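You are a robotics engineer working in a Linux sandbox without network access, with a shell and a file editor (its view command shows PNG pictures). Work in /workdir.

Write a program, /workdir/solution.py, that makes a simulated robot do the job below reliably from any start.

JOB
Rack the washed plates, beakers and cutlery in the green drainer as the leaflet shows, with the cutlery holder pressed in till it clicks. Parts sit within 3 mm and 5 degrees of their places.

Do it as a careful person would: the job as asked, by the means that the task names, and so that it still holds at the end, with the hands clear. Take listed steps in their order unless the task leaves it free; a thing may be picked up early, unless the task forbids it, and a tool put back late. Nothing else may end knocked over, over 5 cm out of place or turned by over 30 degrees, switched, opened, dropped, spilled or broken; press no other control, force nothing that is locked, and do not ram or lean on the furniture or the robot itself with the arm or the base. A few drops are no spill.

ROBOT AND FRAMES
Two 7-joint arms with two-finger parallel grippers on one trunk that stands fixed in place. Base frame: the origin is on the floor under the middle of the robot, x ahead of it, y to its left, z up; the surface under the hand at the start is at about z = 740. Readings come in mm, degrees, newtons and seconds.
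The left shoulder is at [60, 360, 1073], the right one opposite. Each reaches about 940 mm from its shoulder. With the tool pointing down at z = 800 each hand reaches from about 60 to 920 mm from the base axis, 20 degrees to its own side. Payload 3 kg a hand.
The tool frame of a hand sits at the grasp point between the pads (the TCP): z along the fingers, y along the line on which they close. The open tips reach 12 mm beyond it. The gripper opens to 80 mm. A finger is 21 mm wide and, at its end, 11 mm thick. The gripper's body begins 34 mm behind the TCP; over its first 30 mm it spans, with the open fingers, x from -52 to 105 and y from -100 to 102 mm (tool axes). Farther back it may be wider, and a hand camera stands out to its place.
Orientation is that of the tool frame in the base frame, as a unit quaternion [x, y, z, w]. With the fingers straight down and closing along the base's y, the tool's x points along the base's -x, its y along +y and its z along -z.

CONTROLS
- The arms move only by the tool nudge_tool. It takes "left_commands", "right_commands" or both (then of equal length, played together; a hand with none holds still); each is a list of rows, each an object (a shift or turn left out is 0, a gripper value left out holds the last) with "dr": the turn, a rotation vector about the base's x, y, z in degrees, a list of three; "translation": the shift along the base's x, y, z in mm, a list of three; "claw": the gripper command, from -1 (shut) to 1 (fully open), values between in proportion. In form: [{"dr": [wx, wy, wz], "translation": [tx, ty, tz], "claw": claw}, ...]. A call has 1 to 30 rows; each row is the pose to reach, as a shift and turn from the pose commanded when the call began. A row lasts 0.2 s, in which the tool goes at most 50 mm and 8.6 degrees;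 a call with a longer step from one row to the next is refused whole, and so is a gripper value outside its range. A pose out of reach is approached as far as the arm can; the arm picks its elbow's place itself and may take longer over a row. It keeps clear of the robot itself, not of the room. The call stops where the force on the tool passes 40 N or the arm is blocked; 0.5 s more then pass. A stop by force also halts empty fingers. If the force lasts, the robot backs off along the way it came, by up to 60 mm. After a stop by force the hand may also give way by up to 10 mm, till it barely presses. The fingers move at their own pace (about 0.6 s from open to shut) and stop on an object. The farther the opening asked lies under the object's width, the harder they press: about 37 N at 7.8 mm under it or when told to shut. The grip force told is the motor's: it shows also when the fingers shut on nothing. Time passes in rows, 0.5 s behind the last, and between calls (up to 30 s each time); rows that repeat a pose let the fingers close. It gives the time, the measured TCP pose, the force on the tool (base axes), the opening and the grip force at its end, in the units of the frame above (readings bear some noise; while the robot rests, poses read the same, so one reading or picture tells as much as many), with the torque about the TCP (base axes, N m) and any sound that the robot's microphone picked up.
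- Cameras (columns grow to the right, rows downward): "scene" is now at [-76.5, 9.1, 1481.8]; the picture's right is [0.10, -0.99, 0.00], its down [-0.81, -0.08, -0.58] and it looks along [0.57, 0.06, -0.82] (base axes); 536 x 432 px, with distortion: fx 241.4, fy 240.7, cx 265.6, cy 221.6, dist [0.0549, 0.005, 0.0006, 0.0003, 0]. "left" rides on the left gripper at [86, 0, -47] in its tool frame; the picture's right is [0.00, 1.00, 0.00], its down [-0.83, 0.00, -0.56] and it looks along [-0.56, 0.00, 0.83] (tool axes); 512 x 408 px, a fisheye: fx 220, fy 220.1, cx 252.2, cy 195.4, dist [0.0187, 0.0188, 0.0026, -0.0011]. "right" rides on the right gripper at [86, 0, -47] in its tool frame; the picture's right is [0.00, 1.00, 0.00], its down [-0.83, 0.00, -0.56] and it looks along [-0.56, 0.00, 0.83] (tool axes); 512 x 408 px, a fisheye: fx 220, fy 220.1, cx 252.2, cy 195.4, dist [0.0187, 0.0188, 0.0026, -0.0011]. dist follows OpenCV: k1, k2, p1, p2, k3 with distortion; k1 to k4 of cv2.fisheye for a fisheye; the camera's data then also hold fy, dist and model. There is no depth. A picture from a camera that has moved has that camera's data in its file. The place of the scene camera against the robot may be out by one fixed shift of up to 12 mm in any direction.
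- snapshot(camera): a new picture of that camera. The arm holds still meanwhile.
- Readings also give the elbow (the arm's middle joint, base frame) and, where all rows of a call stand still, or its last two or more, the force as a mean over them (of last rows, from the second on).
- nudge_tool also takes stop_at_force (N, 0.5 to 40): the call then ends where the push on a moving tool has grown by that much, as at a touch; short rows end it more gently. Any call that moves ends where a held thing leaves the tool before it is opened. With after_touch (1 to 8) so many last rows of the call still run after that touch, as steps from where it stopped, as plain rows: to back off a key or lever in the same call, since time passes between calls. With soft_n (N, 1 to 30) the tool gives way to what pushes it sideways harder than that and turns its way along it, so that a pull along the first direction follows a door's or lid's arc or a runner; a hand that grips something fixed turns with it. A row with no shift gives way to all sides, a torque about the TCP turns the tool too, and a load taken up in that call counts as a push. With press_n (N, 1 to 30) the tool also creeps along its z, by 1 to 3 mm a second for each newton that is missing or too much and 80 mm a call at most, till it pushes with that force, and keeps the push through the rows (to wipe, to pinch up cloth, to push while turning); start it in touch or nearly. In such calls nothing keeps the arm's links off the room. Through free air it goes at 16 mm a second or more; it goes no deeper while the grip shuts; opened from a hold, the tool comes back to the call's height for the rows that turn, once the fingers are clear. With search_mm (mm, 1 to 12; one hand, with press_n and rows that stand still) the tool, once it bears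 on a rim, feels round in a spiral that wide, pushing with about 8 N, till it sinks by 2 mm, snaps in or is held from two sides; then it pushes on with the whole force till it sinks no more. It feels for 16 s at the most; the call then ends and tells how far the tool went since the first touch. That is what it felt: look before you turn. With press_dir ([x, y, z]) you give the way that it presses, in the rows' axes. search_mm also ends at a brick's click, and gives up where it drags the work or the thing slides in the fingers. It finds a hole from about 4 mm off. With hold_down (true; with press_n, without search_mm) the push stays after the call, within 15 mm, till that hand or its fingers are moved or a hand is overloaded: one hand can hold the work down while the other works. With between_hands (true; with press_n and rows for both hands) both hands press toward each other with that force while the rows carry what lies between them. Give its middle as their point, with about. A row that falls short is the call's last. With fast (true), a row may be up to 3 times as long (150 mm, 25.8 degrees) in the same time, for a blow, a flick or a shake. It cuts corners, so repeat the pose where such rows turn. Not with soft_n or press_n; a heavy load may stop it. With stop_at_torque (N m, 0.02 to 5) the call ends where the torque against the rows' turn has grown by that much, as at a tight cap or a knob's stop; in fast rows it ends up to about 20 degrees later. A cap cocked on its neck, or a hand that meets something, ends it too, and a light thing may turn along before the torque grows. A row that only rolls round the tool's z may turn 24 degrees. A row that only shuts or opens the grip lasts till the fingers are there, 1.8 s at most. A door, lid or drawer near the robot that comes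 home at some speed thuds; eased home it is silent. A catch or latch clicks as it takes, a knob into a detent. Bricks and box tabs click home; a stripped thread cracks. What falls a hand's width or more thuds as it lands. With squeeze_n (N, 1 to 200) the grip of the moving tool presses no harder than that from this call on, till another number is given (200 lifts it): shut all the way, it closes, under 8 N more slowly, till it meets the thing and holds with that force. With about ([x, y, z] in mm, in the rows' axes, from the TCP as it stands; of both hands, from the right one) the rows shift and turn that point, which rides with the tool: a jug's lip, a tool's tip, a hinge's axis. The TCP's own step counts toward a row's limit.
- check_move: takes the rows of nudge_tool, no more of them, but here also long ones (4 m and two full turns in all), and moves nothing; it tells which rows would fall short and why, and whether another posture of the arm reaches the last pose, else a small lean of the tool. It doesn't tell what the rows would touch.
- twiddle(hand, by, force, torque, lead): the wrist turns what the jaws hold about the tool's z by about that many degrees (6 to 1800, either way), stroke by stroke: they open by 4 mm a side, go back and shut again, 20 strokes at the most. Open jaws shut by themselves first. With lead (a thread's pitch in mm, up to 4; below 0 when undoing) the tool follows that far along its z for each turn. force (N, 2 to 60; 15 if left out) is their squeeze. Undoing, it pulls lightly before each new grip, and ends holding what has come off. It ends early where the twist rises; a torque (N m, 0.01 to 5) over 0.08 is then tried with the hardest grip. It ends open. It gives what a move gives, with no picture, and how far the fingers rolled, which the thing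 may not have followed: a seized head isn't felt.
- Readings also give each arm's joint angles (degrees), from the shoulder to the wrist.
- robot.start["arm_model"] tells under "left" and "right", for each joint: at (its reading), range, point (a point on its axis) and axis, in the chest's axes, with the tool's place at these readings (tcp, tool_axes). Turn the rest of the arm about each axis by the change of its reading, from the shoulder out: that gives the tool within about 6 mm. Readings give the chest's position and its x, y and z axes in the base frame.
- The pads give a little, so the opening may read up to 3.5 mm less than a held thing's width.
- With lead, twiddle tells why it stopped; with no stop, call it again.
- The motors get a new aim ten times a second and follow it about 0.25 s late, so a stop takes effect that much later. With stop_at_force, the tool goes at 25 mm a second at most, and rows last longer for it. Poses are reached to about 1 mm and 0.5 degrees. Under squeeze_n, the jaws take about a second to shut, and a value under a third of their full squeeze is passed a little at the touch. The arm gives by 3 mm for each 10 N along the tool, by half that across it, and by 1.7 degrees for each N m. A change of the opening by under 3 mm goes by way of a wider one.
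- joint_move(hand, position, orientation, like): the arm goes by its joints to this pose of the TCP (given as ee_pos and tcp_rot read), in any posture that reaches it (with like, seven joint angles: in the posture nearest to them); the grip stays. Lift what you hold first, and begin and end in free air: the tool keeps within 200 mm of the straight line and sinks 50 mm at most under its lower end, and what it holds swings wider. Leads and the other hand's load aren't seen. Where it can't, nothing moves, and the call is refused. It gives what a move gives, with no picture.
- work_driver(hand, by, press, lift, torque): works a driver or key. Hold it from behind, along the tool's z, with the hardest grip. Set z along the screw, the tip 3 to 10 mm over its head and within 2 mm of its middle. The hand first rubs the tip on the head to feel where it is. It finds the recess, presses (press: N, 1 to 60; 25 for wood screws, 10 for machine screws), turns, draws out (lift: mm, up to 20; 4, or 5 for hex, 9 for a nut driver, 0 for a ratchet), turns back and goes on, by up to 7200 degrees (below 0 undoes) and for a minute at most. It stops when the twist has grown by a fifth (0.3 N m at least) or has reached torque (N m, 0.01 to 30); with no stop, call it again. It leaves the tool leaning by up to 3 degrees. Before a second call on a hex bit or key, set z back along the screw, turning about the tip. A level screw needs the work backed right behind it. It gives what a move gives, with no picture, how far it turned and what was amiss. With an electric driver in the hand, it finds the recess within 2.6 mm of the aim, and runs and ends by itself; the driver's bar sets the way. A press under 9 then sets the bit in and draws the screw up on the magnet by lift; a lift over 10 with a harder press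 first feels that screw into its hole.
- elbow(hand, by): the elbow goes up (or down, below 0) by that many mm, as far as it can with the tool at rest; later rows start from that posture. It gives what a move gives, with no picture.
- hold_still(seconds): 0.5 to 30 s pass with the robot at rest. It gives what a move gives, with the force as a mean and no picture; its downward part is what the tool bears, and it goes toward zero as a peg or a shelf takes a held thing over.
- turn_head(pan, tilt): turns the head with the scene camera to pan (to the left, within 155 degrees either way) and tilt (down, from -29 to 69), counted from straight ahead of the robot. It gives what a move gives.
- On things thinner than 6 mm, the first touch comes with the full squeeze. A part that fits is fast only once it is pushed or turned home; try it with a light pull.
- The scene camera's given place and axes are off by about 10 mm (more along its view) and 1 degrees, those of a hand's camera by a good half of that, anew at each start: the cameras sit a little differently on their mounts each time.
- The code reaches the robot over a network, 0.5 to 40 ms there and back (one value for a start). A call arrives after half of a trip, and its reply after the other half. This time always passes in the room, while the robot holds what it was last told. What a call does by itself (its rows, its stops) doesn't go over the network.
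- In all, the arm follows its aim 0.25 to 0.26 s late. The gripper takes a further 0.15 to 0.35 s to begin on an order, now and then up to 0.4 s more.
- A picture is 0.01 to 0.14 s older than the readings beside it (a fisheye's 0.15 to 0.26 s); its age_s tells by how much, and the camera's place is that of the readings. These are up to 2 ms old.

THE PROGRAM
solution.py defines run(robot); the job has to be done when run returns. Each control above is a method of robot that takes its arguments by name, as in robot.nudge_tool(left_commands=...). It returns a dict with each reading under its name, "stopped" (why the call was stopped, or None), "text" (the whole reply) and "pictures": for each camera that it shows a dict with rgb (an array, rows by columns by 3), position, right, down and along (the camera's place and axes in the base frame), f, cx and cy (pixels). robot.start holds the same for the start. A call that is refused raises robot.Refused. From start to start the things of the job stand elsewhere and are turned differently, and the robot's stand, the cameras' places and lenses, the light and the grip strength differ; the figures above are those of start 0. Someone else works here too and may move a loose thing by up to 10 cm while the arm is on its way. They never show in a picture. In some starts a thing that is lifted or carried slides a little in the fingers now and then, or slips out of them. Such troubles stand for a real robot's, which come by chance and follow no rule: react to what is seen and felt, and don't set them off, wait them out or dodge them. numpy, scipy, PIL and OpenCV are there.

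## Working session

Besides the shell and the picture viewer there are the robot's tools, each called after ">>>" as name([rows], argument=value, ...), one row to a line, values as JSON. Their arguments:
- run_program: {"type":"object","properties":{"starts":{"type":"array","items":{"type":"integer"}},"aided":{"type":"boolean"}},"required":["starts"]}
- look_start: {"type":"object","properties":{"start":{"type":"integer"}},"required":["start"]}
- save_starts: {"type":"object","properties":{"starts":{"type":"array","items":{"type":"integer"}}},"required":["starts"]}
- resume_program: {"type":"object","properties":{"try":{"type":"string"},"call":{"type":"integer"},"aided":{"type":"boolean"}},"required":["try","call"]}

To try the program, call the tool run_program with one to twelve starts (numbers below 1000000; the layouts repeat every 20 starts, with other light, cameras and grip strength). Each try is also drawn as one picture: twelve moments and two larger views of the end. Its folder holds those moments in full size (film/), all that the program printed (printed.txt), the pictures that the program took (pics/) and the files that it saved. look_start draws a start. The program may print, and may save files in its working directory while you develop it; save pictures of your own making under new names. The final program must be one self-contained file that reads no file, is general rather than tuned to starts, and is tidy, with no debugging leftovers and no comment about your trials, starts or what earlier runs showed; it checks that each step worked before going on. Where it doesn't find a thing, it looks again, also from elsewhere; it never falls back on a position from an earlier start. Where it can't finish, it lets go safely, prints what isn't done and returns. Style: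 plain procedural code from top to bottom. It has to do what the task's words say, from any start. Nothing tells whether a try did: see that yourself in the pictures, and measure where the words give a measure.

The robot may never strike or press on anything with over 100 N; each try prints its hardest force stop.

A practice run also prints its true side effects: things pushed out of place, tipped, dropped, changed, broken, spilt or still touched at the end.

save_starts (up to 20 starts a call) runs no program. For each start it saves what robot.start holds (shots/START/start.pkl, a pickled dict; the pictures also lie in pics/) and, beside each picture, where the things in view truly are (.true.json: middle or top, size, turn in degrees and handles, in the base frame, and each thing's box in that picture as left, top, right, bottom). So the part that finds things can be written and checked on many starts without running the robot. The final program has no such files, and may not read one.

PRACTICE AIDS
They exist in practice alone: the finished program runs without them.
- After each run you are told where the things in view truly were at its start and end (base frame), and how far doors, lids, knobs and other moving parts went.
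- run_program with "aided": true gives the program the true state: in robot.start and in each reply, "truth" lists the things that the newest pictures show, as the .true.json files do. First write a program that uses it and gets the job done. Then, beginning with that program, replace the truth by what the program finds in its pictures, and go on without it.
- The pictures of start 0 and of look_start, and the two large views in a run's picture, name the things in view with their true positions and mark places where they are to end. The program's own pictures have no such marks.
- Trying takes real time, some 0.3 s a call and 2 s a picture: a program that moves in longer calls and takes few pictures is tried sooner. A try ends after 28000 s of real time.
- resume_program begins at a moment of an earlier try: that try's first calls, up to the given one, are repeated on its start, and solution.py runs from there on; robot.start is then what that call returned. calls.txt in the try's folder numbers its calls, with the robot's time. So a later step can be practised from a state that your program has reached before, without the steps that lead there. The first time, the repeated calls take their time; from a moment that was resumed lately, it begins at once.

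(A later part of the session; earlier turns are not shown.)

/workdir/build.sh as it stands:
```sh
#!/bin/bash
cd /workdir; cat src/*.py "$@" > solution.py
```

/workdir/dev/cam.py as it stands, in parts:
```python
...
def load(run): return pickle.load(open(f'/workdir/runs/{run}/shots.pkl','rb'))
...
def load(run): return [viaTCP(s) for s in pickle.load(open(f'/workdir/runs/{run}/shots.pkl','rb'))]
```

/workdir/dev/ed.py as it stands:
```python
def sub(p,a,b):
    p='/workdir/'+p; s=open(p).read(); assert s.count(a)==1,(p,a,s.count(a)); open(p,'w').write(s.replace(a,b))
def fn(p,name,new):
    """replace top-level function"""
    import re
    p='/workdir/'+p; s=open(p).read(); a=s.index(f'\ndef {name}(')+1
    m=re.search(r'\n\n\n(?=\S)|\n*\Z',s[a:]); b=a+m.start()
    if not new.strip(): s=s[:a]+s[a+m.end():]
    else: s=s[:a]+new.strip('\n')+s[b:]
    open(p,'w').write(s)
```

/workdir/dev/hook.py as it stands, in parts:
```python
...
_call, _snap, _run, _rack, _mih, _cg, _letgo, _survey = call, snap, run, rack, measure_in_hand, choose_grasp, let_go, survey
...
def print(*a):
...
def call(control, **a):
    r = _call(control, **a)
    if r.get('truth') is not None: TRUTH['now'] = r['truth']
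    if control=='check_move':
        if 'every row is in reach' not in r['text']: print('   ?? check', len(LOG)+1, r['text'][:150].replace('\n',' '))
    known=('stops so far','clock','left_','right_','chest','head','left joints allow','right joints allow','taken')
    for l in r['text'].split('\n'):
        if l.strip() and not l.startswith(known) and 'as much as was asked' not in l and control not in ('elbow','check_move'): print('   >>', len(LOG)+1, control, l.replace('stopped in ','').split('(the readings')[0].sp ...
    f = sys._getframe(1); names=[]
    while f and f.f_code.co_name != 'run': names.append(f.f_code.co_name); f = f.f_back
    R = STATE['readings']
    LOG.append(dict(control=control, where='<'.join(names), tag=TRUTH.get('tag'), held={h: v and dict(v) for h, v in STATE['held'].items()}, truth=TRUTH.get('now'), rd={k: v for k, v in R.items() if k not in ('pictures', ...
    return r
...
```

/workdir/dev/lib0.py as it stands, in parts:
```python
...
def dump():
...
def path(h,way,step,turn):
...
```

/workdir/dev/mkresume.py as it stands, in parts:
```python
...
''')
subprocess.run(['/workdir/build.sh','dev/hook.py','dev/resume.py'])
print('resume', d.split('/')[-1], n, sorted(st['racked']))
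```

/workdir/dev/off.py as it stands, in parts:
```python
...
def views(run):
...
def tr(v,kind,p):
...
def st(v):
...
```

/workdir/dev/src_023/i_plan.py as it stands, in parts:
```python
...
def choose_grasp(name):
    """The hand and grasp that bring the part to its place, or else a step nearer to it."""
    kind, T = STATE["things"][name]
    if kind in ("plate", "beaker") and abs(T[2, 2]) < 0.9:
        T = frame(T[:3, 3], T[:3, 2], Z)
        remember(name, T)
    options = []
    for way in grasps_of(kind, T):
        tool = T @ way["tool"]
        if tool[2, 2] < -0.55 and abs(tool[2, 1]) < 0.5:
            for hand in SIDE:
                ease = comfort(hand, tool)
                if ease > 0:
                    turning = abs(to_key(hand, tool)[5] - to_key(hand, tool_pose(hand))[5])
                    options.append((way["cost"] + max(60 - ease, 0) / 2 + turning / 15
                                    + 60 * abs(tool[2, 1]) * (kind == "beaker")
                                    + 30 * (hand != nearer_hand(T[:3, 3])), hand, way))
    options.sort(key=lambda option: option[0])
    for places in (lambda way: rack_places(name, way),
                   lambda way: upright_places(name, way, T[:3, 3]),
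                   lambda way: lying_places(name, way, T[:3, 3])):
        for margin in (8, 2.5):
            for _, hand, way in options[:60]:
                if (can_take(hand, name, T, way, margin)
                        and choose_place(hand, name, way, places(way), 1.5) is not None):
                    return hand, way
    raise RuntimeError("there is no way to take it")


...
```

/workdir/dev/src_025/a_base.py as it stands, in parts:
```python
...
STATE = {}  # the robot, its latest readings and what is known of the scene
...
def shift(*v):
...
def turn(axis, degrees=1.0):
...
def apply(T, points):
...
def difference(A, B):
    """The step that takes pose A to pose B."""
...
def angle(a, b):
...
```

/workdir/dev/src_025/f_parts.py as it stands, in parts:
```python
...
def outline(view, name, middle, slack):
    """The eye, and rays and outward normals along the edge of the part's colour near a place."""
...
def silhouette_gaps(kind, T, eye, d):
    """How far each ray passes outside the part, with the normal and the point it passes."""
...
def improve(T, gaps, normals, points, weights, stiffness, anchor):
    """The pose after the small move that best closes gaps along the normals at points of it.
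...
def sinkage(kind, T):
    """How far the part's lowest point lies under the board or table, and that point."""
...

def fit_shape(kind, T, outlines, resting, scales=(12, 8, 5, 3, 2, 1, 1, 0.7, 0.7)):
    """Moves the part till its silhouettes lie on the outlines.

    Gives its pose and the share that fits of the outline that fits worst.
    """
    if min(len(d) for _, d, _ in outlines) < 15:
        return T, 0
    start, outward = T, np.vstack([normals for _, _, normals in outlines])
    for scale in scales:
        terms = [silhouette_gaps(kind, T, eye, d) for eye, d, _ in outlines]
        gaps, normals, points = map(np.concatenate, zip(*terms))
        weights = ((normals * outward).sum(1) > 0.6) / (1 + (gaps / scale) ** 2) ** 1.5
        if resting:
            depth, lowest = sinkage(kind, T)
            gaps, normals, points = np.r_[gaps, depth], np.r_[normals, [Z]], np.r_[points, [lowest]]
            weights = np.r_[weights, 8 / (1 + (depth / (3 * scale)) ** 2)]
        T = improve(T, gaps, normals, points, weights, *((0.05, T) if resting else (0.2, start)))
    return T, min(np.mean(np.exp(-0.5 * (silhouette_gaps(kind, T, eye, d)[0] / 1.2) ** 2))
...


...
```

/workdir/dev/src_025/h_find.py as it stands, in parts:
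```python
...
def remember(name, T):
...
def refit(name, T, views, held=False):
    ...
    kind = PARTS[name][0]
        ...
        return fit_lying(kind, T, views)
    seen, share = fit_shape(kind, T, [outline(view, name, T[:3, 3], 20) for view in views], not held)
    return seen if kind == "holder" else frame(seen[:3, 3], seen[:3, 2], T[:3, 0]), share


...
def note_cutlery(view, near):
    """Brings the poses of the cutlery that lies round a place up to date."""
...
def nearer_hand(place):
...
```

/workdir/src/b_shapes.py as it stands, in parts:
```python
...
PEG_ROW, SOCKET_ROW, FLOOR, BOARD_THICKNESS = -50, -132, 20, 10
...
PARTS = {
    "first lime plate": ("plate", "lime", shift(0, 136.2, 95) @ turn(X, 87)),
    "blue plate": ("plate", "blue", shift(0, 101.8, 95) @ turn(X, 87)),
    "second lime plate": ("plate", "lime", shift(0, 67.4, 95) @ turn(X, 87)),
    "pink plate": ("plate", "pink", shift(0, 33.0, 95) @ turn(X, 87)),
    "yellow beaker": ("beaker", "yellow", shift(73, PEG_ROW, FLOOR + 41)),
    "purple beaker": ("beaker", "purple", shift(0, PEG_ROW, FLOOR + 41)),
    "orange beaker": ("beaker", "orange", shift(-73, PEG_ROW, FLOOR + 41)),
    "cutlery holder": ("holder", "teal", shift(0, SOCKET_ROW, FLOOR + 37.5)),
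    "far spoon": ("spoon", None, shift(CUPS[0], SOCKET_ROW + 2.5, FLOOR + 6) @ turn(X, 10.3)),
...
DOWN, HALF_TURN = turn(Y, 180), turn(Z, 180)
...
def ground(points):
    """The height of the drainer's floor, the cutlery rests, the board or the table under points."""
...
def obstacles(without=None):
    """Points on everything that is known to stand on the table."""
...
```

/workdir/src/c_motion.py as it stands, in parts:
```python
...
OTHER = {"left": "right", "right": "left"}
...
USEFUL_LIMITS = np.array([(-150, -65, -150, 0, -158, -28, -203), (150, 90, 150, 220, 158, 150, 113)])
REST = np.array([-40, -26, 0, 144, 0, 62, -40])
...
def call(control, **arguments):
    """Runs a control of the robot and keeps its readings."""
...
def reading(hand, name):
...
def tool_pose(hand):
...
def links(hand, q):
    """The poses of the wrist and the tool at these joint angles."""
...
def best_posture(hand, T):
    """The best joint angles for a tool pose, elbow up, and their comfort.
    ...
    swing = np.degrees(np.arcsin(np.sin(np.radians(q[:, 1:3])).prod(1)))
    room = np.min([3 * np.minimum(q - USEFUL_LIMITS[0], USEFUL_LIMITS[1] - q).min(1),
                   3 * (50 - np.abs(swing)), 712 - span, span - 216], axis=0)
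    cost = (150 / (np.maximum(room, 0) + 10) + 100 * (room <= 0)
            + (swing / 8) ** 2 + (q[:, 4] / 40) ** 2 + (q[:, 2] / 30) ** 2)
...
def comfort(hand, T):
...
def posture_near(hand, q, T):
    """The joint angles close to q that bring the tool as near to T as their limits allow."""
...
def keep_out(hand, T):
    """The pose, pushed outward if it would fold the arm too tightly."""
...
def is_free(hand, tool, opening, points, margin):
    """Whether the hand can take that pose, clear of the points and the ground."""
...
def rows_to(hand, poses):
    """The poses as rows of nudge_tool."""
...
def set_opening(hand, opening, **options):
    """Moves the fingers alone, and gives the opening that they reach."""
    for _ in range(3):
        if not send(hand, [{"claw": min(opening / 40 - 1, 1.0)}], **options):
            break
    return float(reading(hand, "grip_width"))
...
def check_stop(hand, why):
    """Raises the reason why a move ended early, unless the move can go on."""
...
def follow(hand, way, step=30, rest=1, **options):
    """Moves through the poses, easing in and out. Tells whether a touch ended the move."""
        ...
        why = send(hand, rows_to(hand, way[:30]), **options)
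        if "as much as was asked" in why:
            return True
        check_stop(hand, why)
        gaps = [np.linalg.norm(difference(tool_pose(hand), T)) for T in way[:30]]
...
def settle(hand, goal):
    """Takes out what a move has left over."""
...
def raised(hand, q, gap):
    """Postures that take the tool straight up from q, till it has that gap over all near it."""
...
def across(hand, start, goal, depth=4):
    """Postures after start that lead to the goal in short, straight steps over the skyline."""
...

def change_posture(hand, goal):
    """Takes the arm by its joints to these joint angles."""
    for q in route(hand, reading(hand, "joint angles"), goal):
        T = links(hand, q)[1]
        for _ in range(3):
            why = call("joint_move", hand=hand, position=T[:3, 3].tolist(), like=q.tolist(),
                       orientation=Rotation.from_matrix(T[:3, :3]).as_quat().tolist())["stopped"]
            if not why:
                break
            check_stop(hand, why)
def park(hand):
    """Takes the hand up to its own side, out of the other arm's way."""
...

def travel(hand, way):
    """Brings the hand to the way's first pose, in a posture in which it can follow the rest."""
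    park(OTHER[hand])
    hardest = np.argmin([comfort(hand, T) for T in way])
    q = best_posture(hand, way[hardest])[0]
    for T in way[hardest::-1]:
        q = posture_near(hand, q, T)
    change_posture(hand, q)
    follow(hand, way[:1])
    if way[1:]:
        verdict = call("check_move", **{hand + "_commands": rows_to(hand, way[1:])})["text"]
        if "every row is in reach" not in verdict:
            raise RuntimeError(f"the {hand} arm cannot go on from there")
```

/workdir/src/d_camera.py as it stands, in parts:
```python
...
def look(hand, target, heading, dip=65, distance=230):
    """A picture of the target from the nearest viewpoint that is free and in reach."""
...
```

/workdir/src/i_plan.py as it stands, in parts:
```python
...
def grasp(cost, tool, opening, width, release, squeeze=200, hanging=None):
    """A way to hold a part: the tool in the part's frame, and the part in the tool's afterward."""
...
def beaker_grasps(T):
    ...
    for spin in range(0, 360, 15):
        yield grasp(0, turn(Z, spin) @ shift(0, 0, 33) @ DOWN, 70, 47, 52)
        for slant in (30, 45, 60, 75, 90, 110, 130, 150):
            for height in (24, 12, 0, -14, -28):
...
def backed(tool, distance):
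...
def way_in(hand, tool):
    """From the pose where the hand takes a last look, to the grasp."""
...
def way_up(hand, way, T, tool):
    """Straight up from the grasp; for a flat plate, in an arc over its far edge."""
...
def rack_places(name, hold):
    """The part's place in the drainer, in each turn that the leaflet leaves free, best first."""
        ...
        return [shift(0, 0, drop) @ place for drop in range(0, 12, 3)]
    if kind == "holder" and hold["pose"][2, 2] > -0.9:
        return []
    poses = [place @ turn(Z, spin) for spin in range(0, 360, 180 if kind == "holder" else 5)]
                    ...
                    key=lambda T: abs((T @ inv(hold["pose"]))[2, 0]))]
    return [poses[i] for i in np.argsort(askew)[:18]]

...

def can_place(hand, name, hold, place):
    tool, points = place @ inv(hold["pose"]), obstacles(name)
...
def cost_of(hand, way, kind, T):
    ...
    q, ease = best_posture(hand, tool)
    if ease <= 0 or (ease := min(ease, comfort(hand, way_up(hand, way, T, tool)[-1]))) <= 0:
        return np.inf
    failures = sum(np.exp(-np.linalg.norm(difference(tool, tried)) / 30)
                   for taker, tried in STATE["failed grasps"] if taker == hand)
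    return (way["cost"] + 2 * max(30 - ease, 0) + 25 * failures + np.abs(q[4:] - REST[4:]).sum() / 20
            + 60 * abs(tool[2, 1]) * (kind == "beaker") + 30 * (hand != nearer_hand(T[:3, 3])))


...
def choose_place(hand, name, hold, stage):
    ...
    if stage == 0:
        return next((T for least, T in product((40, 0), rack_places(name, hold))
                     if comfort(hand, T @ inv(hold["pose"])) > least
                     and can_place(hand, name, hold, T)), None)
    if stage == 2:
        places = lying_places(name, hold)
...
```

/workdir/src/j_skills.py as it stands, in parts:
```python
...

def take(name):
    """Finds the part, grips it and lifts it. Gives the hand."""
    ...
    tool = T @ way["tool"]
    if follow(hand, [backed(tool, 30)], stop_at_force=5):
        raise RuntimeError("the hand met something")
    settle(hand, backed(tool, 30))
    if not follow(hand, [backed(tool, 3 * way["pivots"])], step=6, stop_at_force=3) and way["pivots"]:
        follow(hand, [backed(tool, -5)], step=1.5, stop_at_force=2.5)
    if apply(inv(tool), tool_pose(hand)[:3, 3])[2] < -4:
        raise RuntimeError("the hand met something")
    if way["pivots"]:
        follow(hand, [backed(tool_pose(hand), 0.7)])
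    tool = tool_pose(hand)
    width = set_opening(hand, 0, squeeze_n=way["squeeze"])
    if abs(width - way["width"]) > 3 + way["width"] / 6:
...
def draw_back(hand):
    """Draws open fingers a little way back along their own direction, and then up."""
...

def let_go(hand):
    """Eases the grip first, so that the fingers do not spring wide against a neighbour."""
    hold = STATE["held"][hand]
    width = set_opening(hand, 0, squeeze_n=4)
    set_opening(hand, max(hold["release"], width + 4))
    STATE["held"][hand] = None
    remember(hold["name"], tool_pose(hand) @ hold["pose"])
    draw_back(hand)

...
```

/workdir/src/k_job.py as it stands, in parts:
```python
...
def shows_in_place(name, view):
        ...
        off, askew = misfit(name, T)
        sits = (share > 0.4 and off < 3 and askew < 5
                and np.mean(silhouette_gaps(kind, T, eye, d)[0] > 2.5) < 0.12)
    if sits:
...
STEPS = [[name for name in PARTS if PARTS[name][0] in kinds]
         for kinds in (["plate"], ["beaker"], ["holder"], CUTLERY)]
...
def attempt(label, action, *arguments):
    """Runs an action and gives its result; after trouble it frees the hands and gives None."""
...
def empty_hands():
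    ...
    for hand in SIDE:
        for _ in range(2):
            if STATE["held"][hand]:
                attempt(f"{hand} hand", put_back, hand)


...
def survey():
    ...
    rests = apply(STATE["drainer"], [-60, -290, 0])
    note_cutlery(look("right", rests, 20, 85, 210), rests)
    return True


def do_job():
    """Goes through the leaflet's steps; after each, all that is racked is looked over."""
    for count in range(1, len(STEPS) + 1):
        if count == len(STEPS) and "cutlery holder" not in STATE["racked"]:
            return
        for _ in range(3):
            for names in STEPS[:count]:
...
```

View /workdir/dev/v/s.png

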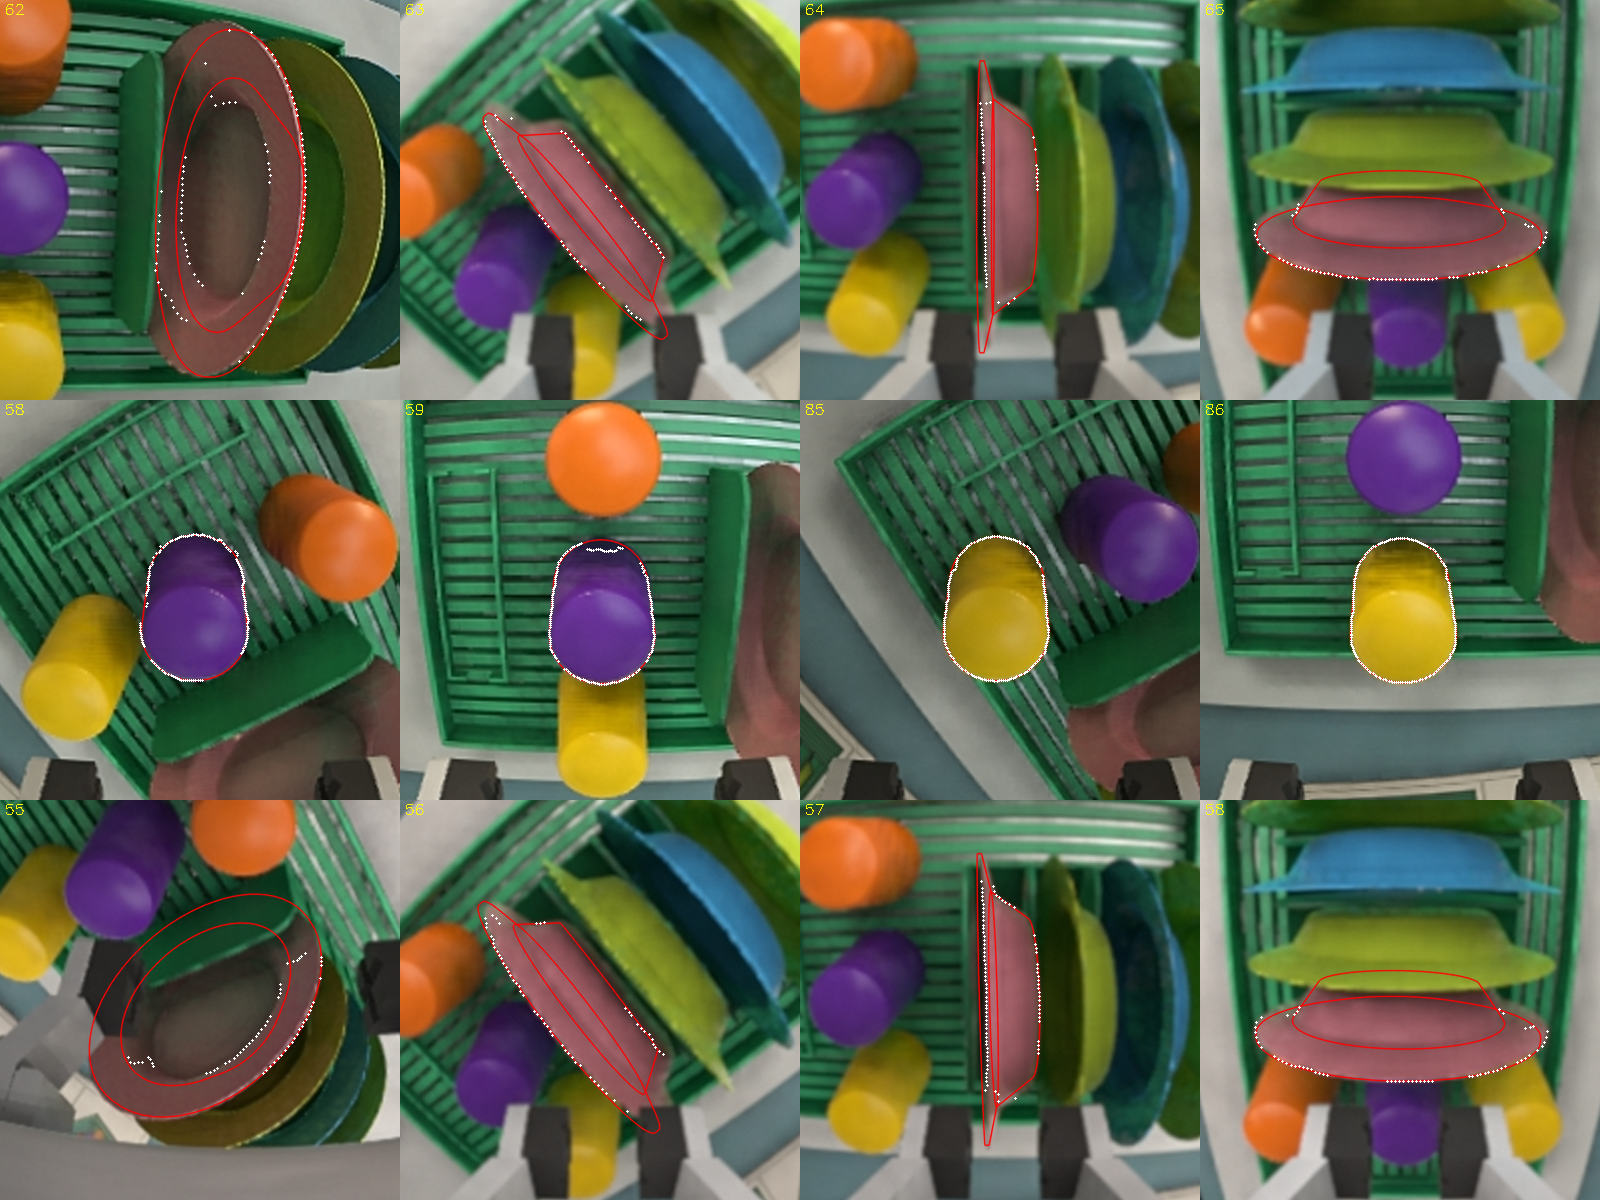

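```bash
cd /workdir && python - <<'E'
import sys; sys.path.insert(0,'dev')
from ed import *
fn('src/f_parts.py','fit_shape','''
def fit_shape(kind, T, outlines, resting, spring=0.0, scales=(12, 8, 5, 3, 2, 1, 1, 0.7, 0.7)):
    """Moves the part till its silhouettes lie on the outlines; a spring may hold it back.

    Gives its pose and the share that fits of the outline that fits worst.
    """
    if min(len(d) for _, d, _ in outlines) < 15:
        return T, 0
    start, outward = T, np.vstack([normals for _, _, normals in outlines])
    for scale in scales:
        terms = [silhouette_gaps(kind, T, eye, d) for eye, d, _ in outlines]
        gaps, normals, points = map(np.concatenate, zip(*terms))
        weights = ((normals * outward).sum(1) > 0.6) / (1 + (gaps / scale) ** 2) ** 1.5
        if resting:
            depth, lowest = sinkage(kind, T)
            gaps, normals, points = np.r_[gaps, depth], np.r_[normals, [Z]], np.r_[points, [lowest]]
            weights = np.r_[weights, 8 / (1 + (depth / (3 * scale)) ** 2)]
        T = improve(T, gaps, normals, points, weights, *((spring, start) if spring else (0.05, T)))
    return T, min(np.mean(np.exp(-0.5 * (silhouette_gaps(kind, T, eye, d)[0] / 1.2) ** 2))
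                  for eye, d, _ in outlines)
''')
sub('src/h_find.py','''    seen, share = fit_shape(kind, T, [outline(view, name, T[:3, 3], 20) for view in views], not held)
''','''    outlines = [outline(view, name, T[:3, 3], 20) for view in views]
    seen, share = fit_shape(kind, T, outlines, not held, 0.2 * held)
''')
E
grep -n "fit_shape" src/*.py
cat > /tmp/sp2.py <<'E'
exec(open('/workdir/dev/off.py').read())
rows=[]
for run in sorted(glob.glob('/workdir/runs/030*'))+sorted(glob.glob('/workdir/runs/025*')):
    V=pickle.load(open(run+'/views.pkl','rb'))
    for i,v in enumerate(V):
        if 'sits_right' not in v['tag'] or 'state' not in v: continue
        st(v); STATE['readings']={'chest position':[0,0,1073]}
        names=[n for n in PARTS if PARTS[n][0]=='plate' and (n in STATE['racked'] and v['tag'].startswith('review') or v['tag'].startswith(n))]
        for name in names:
            kind,_,place=PARTS[name]; place=STATE['drainer']@place
            eye,d,outward=outline(v,name,place[:3,3],10); t=tr(v,kind,place[:3,3])
            good=np.linalg.norm((t['centre']-place[:3,3])*[1,1,.5])<3 and abs(t['tilt']-87)<4
            r=[]
            for spring in (0,1,3,8):
                for P in (place,place@shift(0,0,5),place@shift(0,0,-5),place@shift(0,-75,0)@turn(X,-7)@shift(0,75,0)):
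                    T,share=fit_shape(kind,P,[(eye,d,outward)],True,spring,(3,2,1,1,.7,.7))
                    step=difference(P,T)
                    r.append((share,np.linalg.norm(step[:3]*[1,1,.5]),angle(T[:3,2],P[:3,2]),np.mean(silhouette_gaps(kind,T,eye,d)[0]>2.5) if len(d) else 1))
            rows.append((run[-12:],i,name,v['camera'],good,np.array(r).reshape(4,4,4)))
pickle.dump(rows,open('/tmp/sp2.pkl','wb'))
E
time python /tmp/sp2.py; cat > /tmp/sp3.py <<'E'
import pickle,numpy as np
R=pickle.load(open('/tmp/sp2.pkl','rb'))
for cam in ('left','right'):
  for good in (True,False):
    A=np.array([r[5] for r in R if r[3]==cam and r[4]==good])
    if not len(A): continue
    for sh,off in ((.4,3),(.3,3),(.3,2.2),(.4,2.2)):
        ok=(A[...,0]>sh)&(A[...,1]<off)&(A[...,2]<5)&(A[...,3]<.12)
        print(cam,good,len(A),sh,off,ok.mean(0).round(2).tolist())
E
python /tmp/sp3.py
```

```text
src/f_parts.py:102:def fit_shape(kind, T, outlines, resting, spring=0.0, scales=(12, 8, 5, 3, 2, 1, 1, 0.7, 0.7)):
src/f_parts.py:142:    fits = [fit_shape(kind, T, [(eye, d[::3], outward[::3])], True)
src/f_parts.py:145:    return fit_shape(kind, T, [outline(view, name, T[:3, 3], 8)], True)
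src/h_find.py:21:    seen, share = fit_shape(kind, T, outlines, not held, 0.2 * held)
src/k_job.py:22:        T, share = fit_shape(kind, place, [(eye, d, outward)], True, (3, 2, 1, 1, 0.7, 0.7))
left True 701 0.4 3 [[0.66, 0.07, 0.19, 0.0], [0.89, 0.15, 0.71, 0.06], [0.88, 0.2, 0.84, 0.02], [0.86, 0.01, 0.69, 0.01]]
left True 701 0.3 3 [[0.71, 0.07, 0.2, 0.0], [0.95, 0.15, 0.75, 0.07], [0.95, 0.21, 0.94, 0.06], [0.93, 0.01, 0.75, 0.02]]
left True 701 0.3 2.2 [[0.54, 0.03, 0.09, 0.0], [0.9, 0.03, 0.49, 0.06], [0.94, 0.04, 0.78, 0.06], [0.93, 0.01, 0.75, 0.02]]
left True 701 0.4 2.2 [[0.51, 0.03, 0.09, 0.0], [0.84, 0.03, 0.46, 0.06], [0.88, 0.03, 0.71, 0.02], [0.86, 0.0, 0.69, 0.01]]
right True 322 0.4 3 [[0.06, 0.0, 0.18, 0.01], [0.21, 0.03, 0.25, 0.04], [0.16, 0.01, 0.24, 0.02], [0.08, 0.01, 0.21, 0.01]]
right True 322 0.3 3 [[0.07, 0.0, 0.2, 0.01], [0.26, 0.04, 0.3, 0.07], [0.22, 0.02, 0.28, 0.04], [0.14, 0.02, 0.27, 0.03]]
right True 322 0.3 2.2 [[0.02, 0.0, 0.15, 0.01], [0.19, 0.03, 0.29, 0.05], [0.21, 0.02, 0.28, 0.04], [0.14, 0.02, 0.27, 0.03]]
right True 322 0.4 2.2 [[0.02, 0.0, 0.13, 0.01], [0.15, 0.02, 0.24, 0.03], [0.16, 0.01, 0.24, 0.02], [0.08, 0.01, 0.21, 0.01]]
real	3m31.964s
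user	3m28.993s
sys	0m3.799s
```

```bash
cd /workdir && cp -r src dev/src_030 && grep -n "def look" -A28 src/d_camera.py && cat dev/plantest.py && python - <<'E'
import sys; sys.path.insert(0,'dev')
from ed import *
M='src/c_motion.py'
sub(M,'''    room = np.min([3 * np.minimum(q - USEFUL_LIMITS[0], USEFUL_LIMITS[1] - q).min(1),
                   3 * (50 - np.abs(swing)), 712 - span, span - 216], axis=0)
''','''    flipped = np.interp(np.abs(q[:, 4]), [45, 80], [28, 0])
    room = np.min([3 * np.minimum(q - USEFUL_LIMITS[0], USEFUL_LIMITS[1] - q).min(1),
                   3 * (50 - np.abs(swing)), 3 * (q[:, 5] + flipped), 712 - span, span - 216], 0)
''')
sub(M,'''        if "as much as was asked" in why:
            return True
''','''        if "as much as was asked" in why or ("stop_at_force" in options and "its limit" in why):
            return True
''')
fn(M,'route','''
def swing_to(hand, q, splits=2):
    """One move by the joints. If that is refused: in halves, and at last by the tool's poses."""
    T, steps = links(hand, q)[1], np.linspace(reading(hand, "joint angles"), q, 5)
    try:
        why = call("joint_move", hand=hand, position=T[:3, 3].tolist(), like=q.tolist(),
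                   orientation=Rotation.from_matrix(T[:3, :3]).as_quat().tolist())["stopped"]
    except RuntimeError:
        if splits:
            swing_to(hand, steps[2], splits - 1)
            swing_to(hand, q, splits - 1)
        else:
            follow(hand, [links(hand, step)[1] for step in steps[1:]])
        return
    if why:
        check_stop(hand, why)
        swing_to(hand, q, splits)
''')
fn(M,'change_posture','''
def change_posture(hand, goal):
    """Takes the arm up and across by its joints, and then feels its way down to the goal."""
    up, down = raised(hand, reading(hand, "joint angles"), 20), raised(hand, goal, 20)[::-1]
    for q in up[1:] + across(hand, up[-1], down[0]):
        swing_to(hand, q)
    if follow(hand, [links(hand, q)[1] for q in down[1:] or down], step=10, stop_at_force=10):
        raise RuntimeError("the hand met something")
''')
fn(M,'travel','''
def travel(hand, way):
    """Brings the hand to the way's first pose, in a posture in which it can follow the rest."""
    park(OTHER[hand])
    hardest = np.argmin([comfort(hand, T) for T in way])
    q = best_posture(hand, way[hardest])[0]
    if abs(q[1]) < 8:  # the first and third joint then turn about nearly the same axis
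        q = np.r_[q[0] + q[2], q[1], 0, q[3:]]
    for T in way[hardest::-1]:
        q = posture_near(hand, q, T)
    change_posture(hand, q)
    if way[1:]:
        verdict = call("check_move", **{hand + "_commands": rows_to(hand, way[1:])})["text"]
        if "every row is in reach" not in verdict:
            raise RuntimeError(f"the {hand} arm cannot go on from there")
''')
B='src/b_shapes.py'
sub(B,'''    "yellow beaker": ("beaker", "yellow", shift(73, PEG_ROW, FLOOR + 41)),
    "purple beaker": ("beaker", "purple", shift(0, PEG_ROW, FLOOR + 41)),
''','''    "purple beaker": ("beaker", "purple", shift(0, PEG_ROW, FLOOR + 41)),
    "yellow beaker": ("beaker", "yellow", shift(73, PEG_ROW, FLOOR + 41)),
''')
P='src/i_plan.py'
sub(P,'''        yield grasp(0, turn(Z, spin) @ shift(0, 0, 33) @ DOWN, 70, 47, 52)
''','''        for cost, extra, opening in ((0, 0, 70), (25, 0, 58), (25, 7.5, 58)):
            yield grasp(cost, turn(Z, spin + extra) @ shift(0, 0, 33) @ DOWN, opening, 47, 52)
''')
sub(P,'np.argsort(askew)[:18]]','np.argsort(askew)[:38]]')
fn(P,'can_place','''
def can_place(hand, name, hold, place, spare=0):
    """Whether the hand can set the part down there and get away, with that much room to spare."""
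    tool, points = place @ inv(hold["pose"]), obstacles(name)
    ways_out = (backed(tool, 30), shift(0, 0, 70) @ backed(tool, 30), shift(0, 0, 70) @ tool)
    return all(is_free(hand, pose, hold["release"] + 2 * spare, points, 1.5 + spare / 2)
               for pose in [tool] + [keep_out(hand, pose) for pose in ways_out])
''')
sub(P,'''        return next((T for least, T in product((40, 0), rack_places(name, hold))
                     if comfort(hand, T @ inv(hold["pose"])) > least
                     and can_place(hand, name, hold, T)), None)
''','''        places = [(T, comfort(hand, T @ inv(hold["pose"]))) for T in rack_places(name, hold)]
        places = [(T, ease) for T, ease in places if ease > 0]
        spares = (10, 6, 3, 0) if PARTS[name][0] == "beaker" else (0,)
        return next((T for least, spare, (T, ease) in product((40, 0), spares, places)
                     if ease > least and can_place(hand, name, hold, T, spare)), None)
''')
sub(P,'''    if kind == "holder" and hold["pose"][2, 2] > -0.9:
''','''    if kind != "plate" and hold["pose"][2, 2] > -0.9:
''')
sub(P,'''    return (way["cost"] + 2 * max(30 - ease, 0) + 25 * failures + np.abs(q[4:] - REST[4:]).sum() / 20
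            + 60 * abs(tool[2, 1]) * (kind == "beaker") + 30 * (hand != nearer_hand(T[:3, 3])))
''','''    crossing = (hand != nearer_hand(T[:3, 3])) * max(30, abs(T[1, 3]) / 4)
    return (way["cost"] + 2 * max(30 - ease, 0) + 25 * failures + crossing
            + np.abs(q[4:] - REST[4:]).sum() / 20 + 60 * abs(tool[2, 1]) * (kind == "beaker"))
''')
S='src/j_skills.py'
sub(S,'''    if follow(hand, [backed(tool, 30)], stop_at_force=5):
        raise RuntimeError("the hand met something")
    settle(hand, backed(tool, 30))
    if not follow(hand, [backed(tool, 3 * way["pivots"])], step=6, stop_at_force=3) and way["pivots"]:
        follow(hand, [backed(tool, -5)], step=1.5, stop_at_force=2.5)
    if apply(inv(tool), tool_pose(hand)[:3, 3])[2] < -4:
        raise RuntimeError("the hand met something")
    if way["pivots"]:
        follow(hand, [backed(tool_pose(hand), 0.7)])
    tool = tool_pose(hand)
''','''    reach_in(hand, tool, 5 * way["pivots"])
    tool = tool_pose(hand)
''')
sub(S,'''def take(name):''','''def reach_in(hand, tool, beyond):
    """Brings the open fingers to the grasp, or by touch as far beyond it as they can go."""
    if follow(hand, [backed(tool, 30)], stop_at_force=8):
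        raise RuntimeError("the hand met something")
    settle(hand, backed(tool, 30))
    touched = (follow(hand, [backed(tool, 3)], step=6, stop_at_force=3)
               or follow(hand, [backed(tool, -beyond)], step=1.5, stop_at_force=2.5))
    if apply(inv(tool), tool_pose(hand)[:3, 3])[2] < -4:
        raise RuntimeError("the hand met something")
    if touched:
        follow(hand, [backed(tool_pose(hand), 0.7)])


def take(name):''')
fn(S,'let_go','''
def let_go(hand):
    hold = STATE["held"][hand]
    set_opening(hand, max(hold["release"], reading(hand, "grip_width") + 5))
    STATE["held"][hand] = None
    remember(hold["name"], tool_pose(hand) @ hold["pose"])
    draw_back(hand)
''')
open('src/j_skills.py','a').write('''

def set_down(hand):
    """Lowers the held part by touch where it is."""
    tool = tool_pose(hand)
    follow(hand, [shift(0, 0, ground(tool[:3, 3]) - tool[2, 3]) @ tool], step=5, stop_at_force=4)
    let_go(hand)
''')
K='src/k_job.py'
sub(K,'''        for _ in range(2):
            if STATE["held"][hand]:
                attempt(f"{hand} hand", put_back, hand)
''','''        for action in (put_back, put_back, set_down):
            if STATE["held"][hand]:
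                attempt(f"{hand} hand", action, hand)
''')
sub(K,'''True, (3, 2, 1, 1, 0.7, 0.7))''','''True, 1, (3, 2, 1, 1, 0.7, 0.7))''')
sub(K,'''        sits = (share > 0.4 and off < 3 and askew < 5
''','''        sits = (share > 0.3 and off < (3 if kind == "plate" else 2.5) and askew < 5
''')
sub(K,'''    note_cutlery(look("right", rests, 20, 85, 210), rests)
    return True
''','''    note_cutlery(look("right", rests, 20, 85, 210), rests)
    return True


def note_loose_parts():
    """Finds the beakers and the holder, so that no part is set down with a hand in their way."""
    for name in STEPS[1] + STEPS[2]:
        if name not in STATE["things"]:
            attempt(name, find, name)
''')
sub(K,'''        for _ in range(3):
            for names in STEPS[:count]:
''','''        if count == 2:
            note_loose_parts()
        for _ in range(3):
            for names in STEPS[:count]:
''')
E
cat src/k_job.py | sed -n '125,160p'
```

```text
130:def look(hand, target, heading, dip=65, distance=230):
131-    """A picture of the target from the nearest viewpoint that is free and in reach."""
132-    points = obstacles()
133-    changes = sorted(((a, b, c) for a in range(-180, 180, 20) for b in (0, -15, 15, -30)
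134-                      for c in (0, 50, 100)), key=lambda v: abs(v[0]) + 2 * abs(v[1]) + v[2])
135-    for a, b, c in changes:
136-        T = viewpoint(hand, target, heading + a, dip + b, distance + c)
137-        if comfort(hand, T) > 25 and is_free(hand, T, 80, points, 25):
138-            travel(hand, [T])
139-            return snap(hand)
140-    raise RuntimeError(f"the {hand} camera cannot be brought to the place")
141-
142-
143-def find_edges(view, image, pixels, across, reach, strength):
144-    """Searches from each pixel along its normal for the strongest edge within reach.
145-
146-    strength turns the image's profiles into scores. Gives the pixels found and their scores,
147-    which are zero where there is no edge in sight.
148-    """
149-    offsets = np.arange(-reach - 3, reach + 3.1, 0.25)
150-    probes = pixels[:, None] + across[:, None] * offsets[:, None]
151-    along = across[:, None, ::-1] * [1, -1]
152-    scores = strength(sum(sample(image, probes + k * along) for k in (-1, 0, 1)) / 3)[:, 12:-12]
153-    best = np.clip(scores.argmax(1), 1, scores.shape[1] - 2)
154-    a, b, c = (scores[np.arange(len(pixels)), best + k] for k in (-1, 0, 1))
155-    peak = offsets[best + 12] + np.clip((a - c) / (a - 2 * b + c - 1e-9), -1, 1) / 8
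156-    found = pixels + across * peak[:, None]
157-    return found, b * (b >= np.maximum(a, c)) * in_sight(view, found)
158-
exec(open('/workdir/dev/off.py').read())
EXT=[]; NOTE=[]
def setq(h,q):
    P=links(h,q)[1]; STATE['readings'].update({h+'_joint angles':q,h+'_ee_pos':P[:3,3],h+'_tcp_rot':Rotation.from_matrix(P[:3,:3]).as_quat()})
def call(control,**a):
    if control=='joint_move':
        h=a['hand']; q=np.array(a['like'])
        for p in np.linspace(reading(h,'joint angles'),q,8): EXT.append(apply(links(h,p)[1],box_points(hand_boxes(80))))
        NOTE.append('j'); setq(h,q)
    return {'stopped':None,'text':'every row is in reach'}
def follow(hand,way,**k):
    for T in way:
        setq(hand,posture_near(hand,reading(hand,'joint angles'),T)); e=np.linalg.norm(difference(tool_pose(hand),T))
        if e>2: NOTE.append(f'!{e:.0f}')
_across=across
def across(hand,a,b,depth=4):
    if depth==0:
        H=skyline(30); g=min(headroom(hand,q,H) for q in np.linspace(a,b,12))
        if g<10: NOTE.append(f'!G{g:.0f}')
    return _across(hand,a,b,depth)
rng=np.random.default_rng(int(sys.argv[2]) if len(sys.argv)>2 else 0)
for s in eval(sys.argv[1]):
    g=world(s); left={k:g(n) for k,n in TN.items()}; EXT.clear()
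    for name,(kind,_,_) in PARTS.items():
        t=left[kind].pop(0)
        if kind in CUTLERY: T=lying_pose(kind,np.add(t['centre'],[0,-(CUTLERY[kind][0]-CUTLERY[kind][1])/2,0]),-90,len(sys.argv)>3)
        elif kind=='holder': T=shift(t['centre'])@turn(Z,t['yaw']+90 if t['tilt']<45 else rng.uniform(0,360))@turn(X,t['tilt'])
        else: T=shift(t['centre'])@turn(Z,rng.uniform(0,360) if t['tilt']!=53 else 90)@turn(X,t['tilt'])
        if kind=='holder' and t['tilt']>45: T=shift(0,0,sinkage(kind,T)[0])@T
        remember(name,T)
    out=[]
    for name,(kind,_,place) in PARTS.items():
        for k in range(4):
            t0=time.time(); NOTE.clear()
            try:
                hand,way=choose_grasp(name); dt=time.time()-t0
                T=STATE['things'][name][1]; tool=T@way['tool']; W=way_in(hand,tool)+way_up(hand,way,T,tool); travel(hand,W); follow(hand,W)
                del STATE['things'][name]; STATE['held'][hand]=dict(way,name=name); P,racks=destination(hand); end=P@inv(way['pose'])
                W=[keep_out(hand,shift(0,0,heights_over(kind,racks)[0])@end),end,backed(end,30)]; NOTE.append('|'); travel(hand,W); follow(hand,W); STATE['held'][hand]=None
            except RuntimeError as e: out.append(f'{name}:FAIL {e}({time.time()-t0:.0f}s)'); STATE['held']=dict.fromkeys(SIDE); break
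            c=min(comfort(hand,p) for p in way_in(hand,tool)); n=''.join(NOTE)
            out.append(f"{kind[0]}{hand[0].upper()}{way['cost']:.0f}/{c:.0f}/{comfort(hand,end):.0f}"+('' if racks else '>')+(f'({dt:.0f}s)' if dt>4 else '')+(n if '!' in n or len(n)>12 else ''))
            remember(name,P)
            if racks: break
        remember(name,STATE['drainer']@place)
    E=np.vstack(EXT); print(s,' '.join(out),E.min(0).round(),E.max(0).round(),flush=True)
        name = todo[0] if PARTS[todo[0]][0] == "plate" else min(todo, key=lambda n: tries[n] // 3)
        STATE["trouble"] = ""
        if any(STATE["held"].values()):
            return
        if attempt(name, rack, name):
            STATE["racked"].add(name)
        empty_hands()
        if "no way" in STATE["trouble"]:
            swap_with_twin(name)
        tries[name] += 3 if "not found" in STATE["trouble"] else 1


def survey():
    """Finds the drainer, the leaflet, the cutlery and, roughly, the other parts."""
    scene, views = find_drainer()
    find_leaflet(views)
    for name, (_, colour, _) in PARTS.items():
        if colour:
            seen = [place for place in sightings(scene, name) if all(
                np.linalg.norm(place - other) > 30 for other in STATE["last seen"].values())]
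            if seen:
                STATE["last seen"][name] = seen[0]
    rests = apply(STATE["drainer"], [-60, -290, 0])
    note_cutlery(look("right", rests, 20, 85, 210), rests)
    return True


def note_loose_parts():
    """Finds the beakers and the holder, so that no part is set down with a hand in their way."""
    for name in STEPS[1] + STEPS[2]:
        if name not in STATE["things"]:
            attempt(name, find, name)


def do_job():
    """Goes through the leaflet's steps; after each, all that is racked is looked over."""
```

```bash
cd /workdir && (python dev/plantest.py "[0,2,5,8,10]" > /tmp/pt1.txt 2>&1 & python dev/plantest.py "[13,17,18,19,6]" > /tmp/pt2.txt 2>&1; wait); cat /tmp/pt1.txt /tmp/pt2.txt; python - <<'E'
import sys; sys.path.insert(0,'/workdir/dev')
from ed import *
sub('dev/hook.py','''    r = _call(control, **a)
''','''    try: r = _call(control, **a)
    except RuntimeError as e:
        if control == 'joint_move': print('   xx refused', len(LOG), a['hand'], reading(a['hand'], 'joint angles').round(), np.round(a['like']), bool(STATE['held'][a['hand']]))
        raise
''')
E
./build.sh dev/hook.py; cat dev/sum.py dev/fin.py
```

```text
0 pL0/27/141 pL0/147/146 pL0/146/147 pL0/124/149 bR0/2/148jjjjj!5|jjj bR0/146/148 bR0/147/128 hR0/119/125 sR0/63/147 sR0/37/146 lL16/8/112 [ 162. -722.  821.] [ 764.  722. 1382.]
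2 pL0/92/146 pL0/148/147 pL0/147/149 pL0/148/148 bR47/142/132>(5s) bR0/140/148 bR0/150/146 bR0/147/148 hR0/150/147 sR0/70/140 sR0/72/145 lR0/28/148 [ 244. -722.  765.] [ 776.  774. 1381.]
5 pL0/123/146 pL0/148/148 pL0/145/146 pL0/76/149 bR53/136/78>(9s) bR57/148/93>(6s) bR0/146/149 bR0/145/149 bR0/148/95 hR0/148/121 sR0/126/141 sR0/74/143 lR0/32/144 [ 221. -751.  752.] [ 801.  722. 1380.]
8 pL0/49/89 pL0/145/105 pL0/146/123 pL0/114/143 bR0/147/149 bR0/148/148 bR0/89/150 hR0/149/149 sR0/36/133 sR0/55/146 lR0/11/145 [ 200. -722.  821.] [ 723.  857. 1379.]
10 pL0/6/112 pL0/146/131 pL0/147/148 pL0/114/150 bR0/81/150 bR0/94/147 bR0/146/150 hR0/148/149 sR0/63/146 sR0/51/147 lR16/4/141 [ 223. -722.  821.] [ 732.  742. 1379.]
13 pL0/111/145 pL0/123/147 pL0/148/150 pL0/144/147 bR0/147/147 bR0/149/146 bR0/118/150 hR60/115/113> hR45/73/141> hR0/91/147 sR0/99/107 sR0/63/142 lR0/33/147 [ 202. -722.  794.] [ 783.  797. 1380.]
17 pL0/118/146 pL0/148/147 pL0/147/150 pL0/143/144 bR0/131/148 bR0/149/148 bR57/121/63>(5s) bR0/101/148 hR41/82/149> hR0/127/149 sR0/116/140 sR0/87/142 lR0/52/148 [ 253. -722.  752.] [ 832.  722. 1380.]
18 pL0/89/146 pL0/147/147 pL0/148/149 pL0/138/148 bR0/150/148 bR0/149/146 bR57/93/67>(9s) bR0/114/148 hR0/150/147 sR0/70/140 sR0/72/145 lR0/28/148 [ 253. -722.  752.] [ 832.  722. 1380.]
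19 pL0/18/141 pL0/147/146 pL0/145/147 pL0/88/149 bR0/108/148 bR47/143/123>(5s) bR0/147/148 bL0/148/42 hR0/101/125 sR0/63/147 sR0/37/146 lL16/8/112 [ 162. -722.  766.] [ 786.  759. 1382.]
6 pL0/91/146 pL0/148/147 pL0/146/149 pL0/144/148 bR53/114/147>(10s) bR57/146/114>(7s) bR0/150/148 bR53/79/78>(9s) bR57/50/139>(6s) bR0/88/146 bR0/135/148 hR0/149/147 sR0/70/140 sR0/72/145 lR0/28/148 [ 220. -722.  752.] [ 795.  813. 1380.]
import sys,glob,pickle,re,os,numpy as np
from collections import Counter
for d in sorted(sum((glob.glob(f'/workdir/runs/{a}*') for a in sys.argv[1:]),[])):
    if not os.path.exists(d+'/dev.txt'): print(d,'no dev.txt'); continue
    tr=Counter(re.sub(r'\(.*','',l.strip())[:70] for l in open(d+'/dev.txt') if not l.startswith((' ','==','drainer')))
    out=''
    if os.path.exists(d+'/end.pkl'):
        E=pickle.load(open(d+'/end.pkl','rb')); D=[t for t in E if t['name']=='dish drainer']
        if D:
            D=np.array(D[0]['centre'])
            out=' '.join(f"{t['name'].split()[-1][0]}({t['centre'][0]-D[0]:.0f},{t['centre'][1]-D[1]:.0f})t{t['tilt']}y{t['yaw']:.0f}" for t in E if t['name'] in ('rice spoon','small ladle') and t['centre'][2]>800)
            out+=' P'+','.join(str(t['tilt']) for t in E if t['name']=='small plate')
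    print(d.split('/')[-1],out,'|','; '.join(f"{k}{' x%d'%n if n>1 else ''}" for k,n in tr.items()))
"""true final places relative to the drainer, from the log"""
import sys,glob,pickle,numpy as np
for d in sorted(sum((glob.glob(f'/workdir/runs/{a}*') for a in sys.argv[1:]),[])):
    try: L=pickle.load(open(d+'/log.pkl','rb'))
    except Exception as e: continue
    D=[t for l in L for t in l['truth'] or [] if t['name']=='dish drainer']
    if not D: continue
    D=np.array(D[-1]['centre']); E=L[-1]['truth']; g=lambda n,k:sorted([t for t in E if t['name']==n],key=k)
    rel=lambda t:np.array(t['centre'])-[D[0],D[1],750]
    print(d[-7:],'B',' '.join('(%d,%d,%d)t%d'%(*(rel(t)-[x,-50,61]),t['tilt']) for t,x in zip(g('beaker',lambda t:-t['centre'][0]),(73,0,-73))),
      'P',' '.join('(%d,%d)t%d'%(*(rel(t)-[0,136.2-34.4*i,95]).round()[:2],t['tilt']) for i,t in enumerate(g('small plate',lambda t:-t['centre'][1]))),
      'H',' '.join('(%d,%d,%d)t%d'%(*(rel(t)-[0,-132,57]),t['tilt']) for t in g('cutlery holder',lambda t:0)),
      'C',' '.join('(%d,%d)t%d'%(*rel(t)[:2],t['tilt']) for t in g('rice spoon',lambda t:-t['centre'][0])+g('small ladle',lambda t:0)))
```

```bash
cd /workdir && python - <<'E'
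import sys; sys.path.insert(0,'dev')
from ed import *
sub('src/i_plan.py','''    if ease <= 0 or (ease := min(ease, comfort(hand, way_up(hand, way, T, tool)[-1]))) <= 0:
        return np.inf
''','''    if ease > 0:
        poses = way_in(hand, tool)[:2] + way_up(hand, way, T, tool)[-1:]
        ease = min([ease] + [comfort(hand, pose) for pose in poses])
    if ease <= 0:
        return np.inf
''')
E
(python dev/plantest.py "[0,8]" > /tmp/pt1.txt 2>&1 & python dev/plantest.py "[10,19]" > /tmp/pt2.txt 2>&1; wait); cat /tmp/pt1.txt /tmp/pt2.txt; ./build.sh dev/hook.py
```

```text
0 pL0/27/141 pL0/147/146 pL0/146/147 pL0/124/149 bR0/2/148jjjjj!5|jjj bR0/146/148 bR0/147/128 hR0/119/125 sR0/63/147 sR0/37/146 lL16/8/112 [ 162. -722.  821.] [ 764.  722. 1382.]
8 pL0/62/89 pL0/144/105 pL0/147/123 pL0/128/143 bR0/149/149 bR0/150/148 bR0/89/150 hR0/149/149 sR0/36/133 sR0/55/146 lL0/33/115 [ 164. -722.  821.] [ 726.  854. 1379.]
10 pL0/7/112 pL0/146/131 pL0/145/148 pL0/126/150 bR0/15/150 bR0/137/147 bR0/148/150 hR0/148/149 sR0/63/146 sR0/51/147 lL8/33/113 [ 161. -722.  821.] [ 731.  738. 1380.]
19 pL0/18/141 pL0/145/146 pL0/145/147 pL0/89/149 bR0/108/148 bR52/93/131>(6s) bR0/147/148 bL0/146/42 hR0/101/125 sR0/63/147 sR0/37/146 lL16/8/112 [ 162. -722.  772.] [ 764.  759. 1382.]
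```

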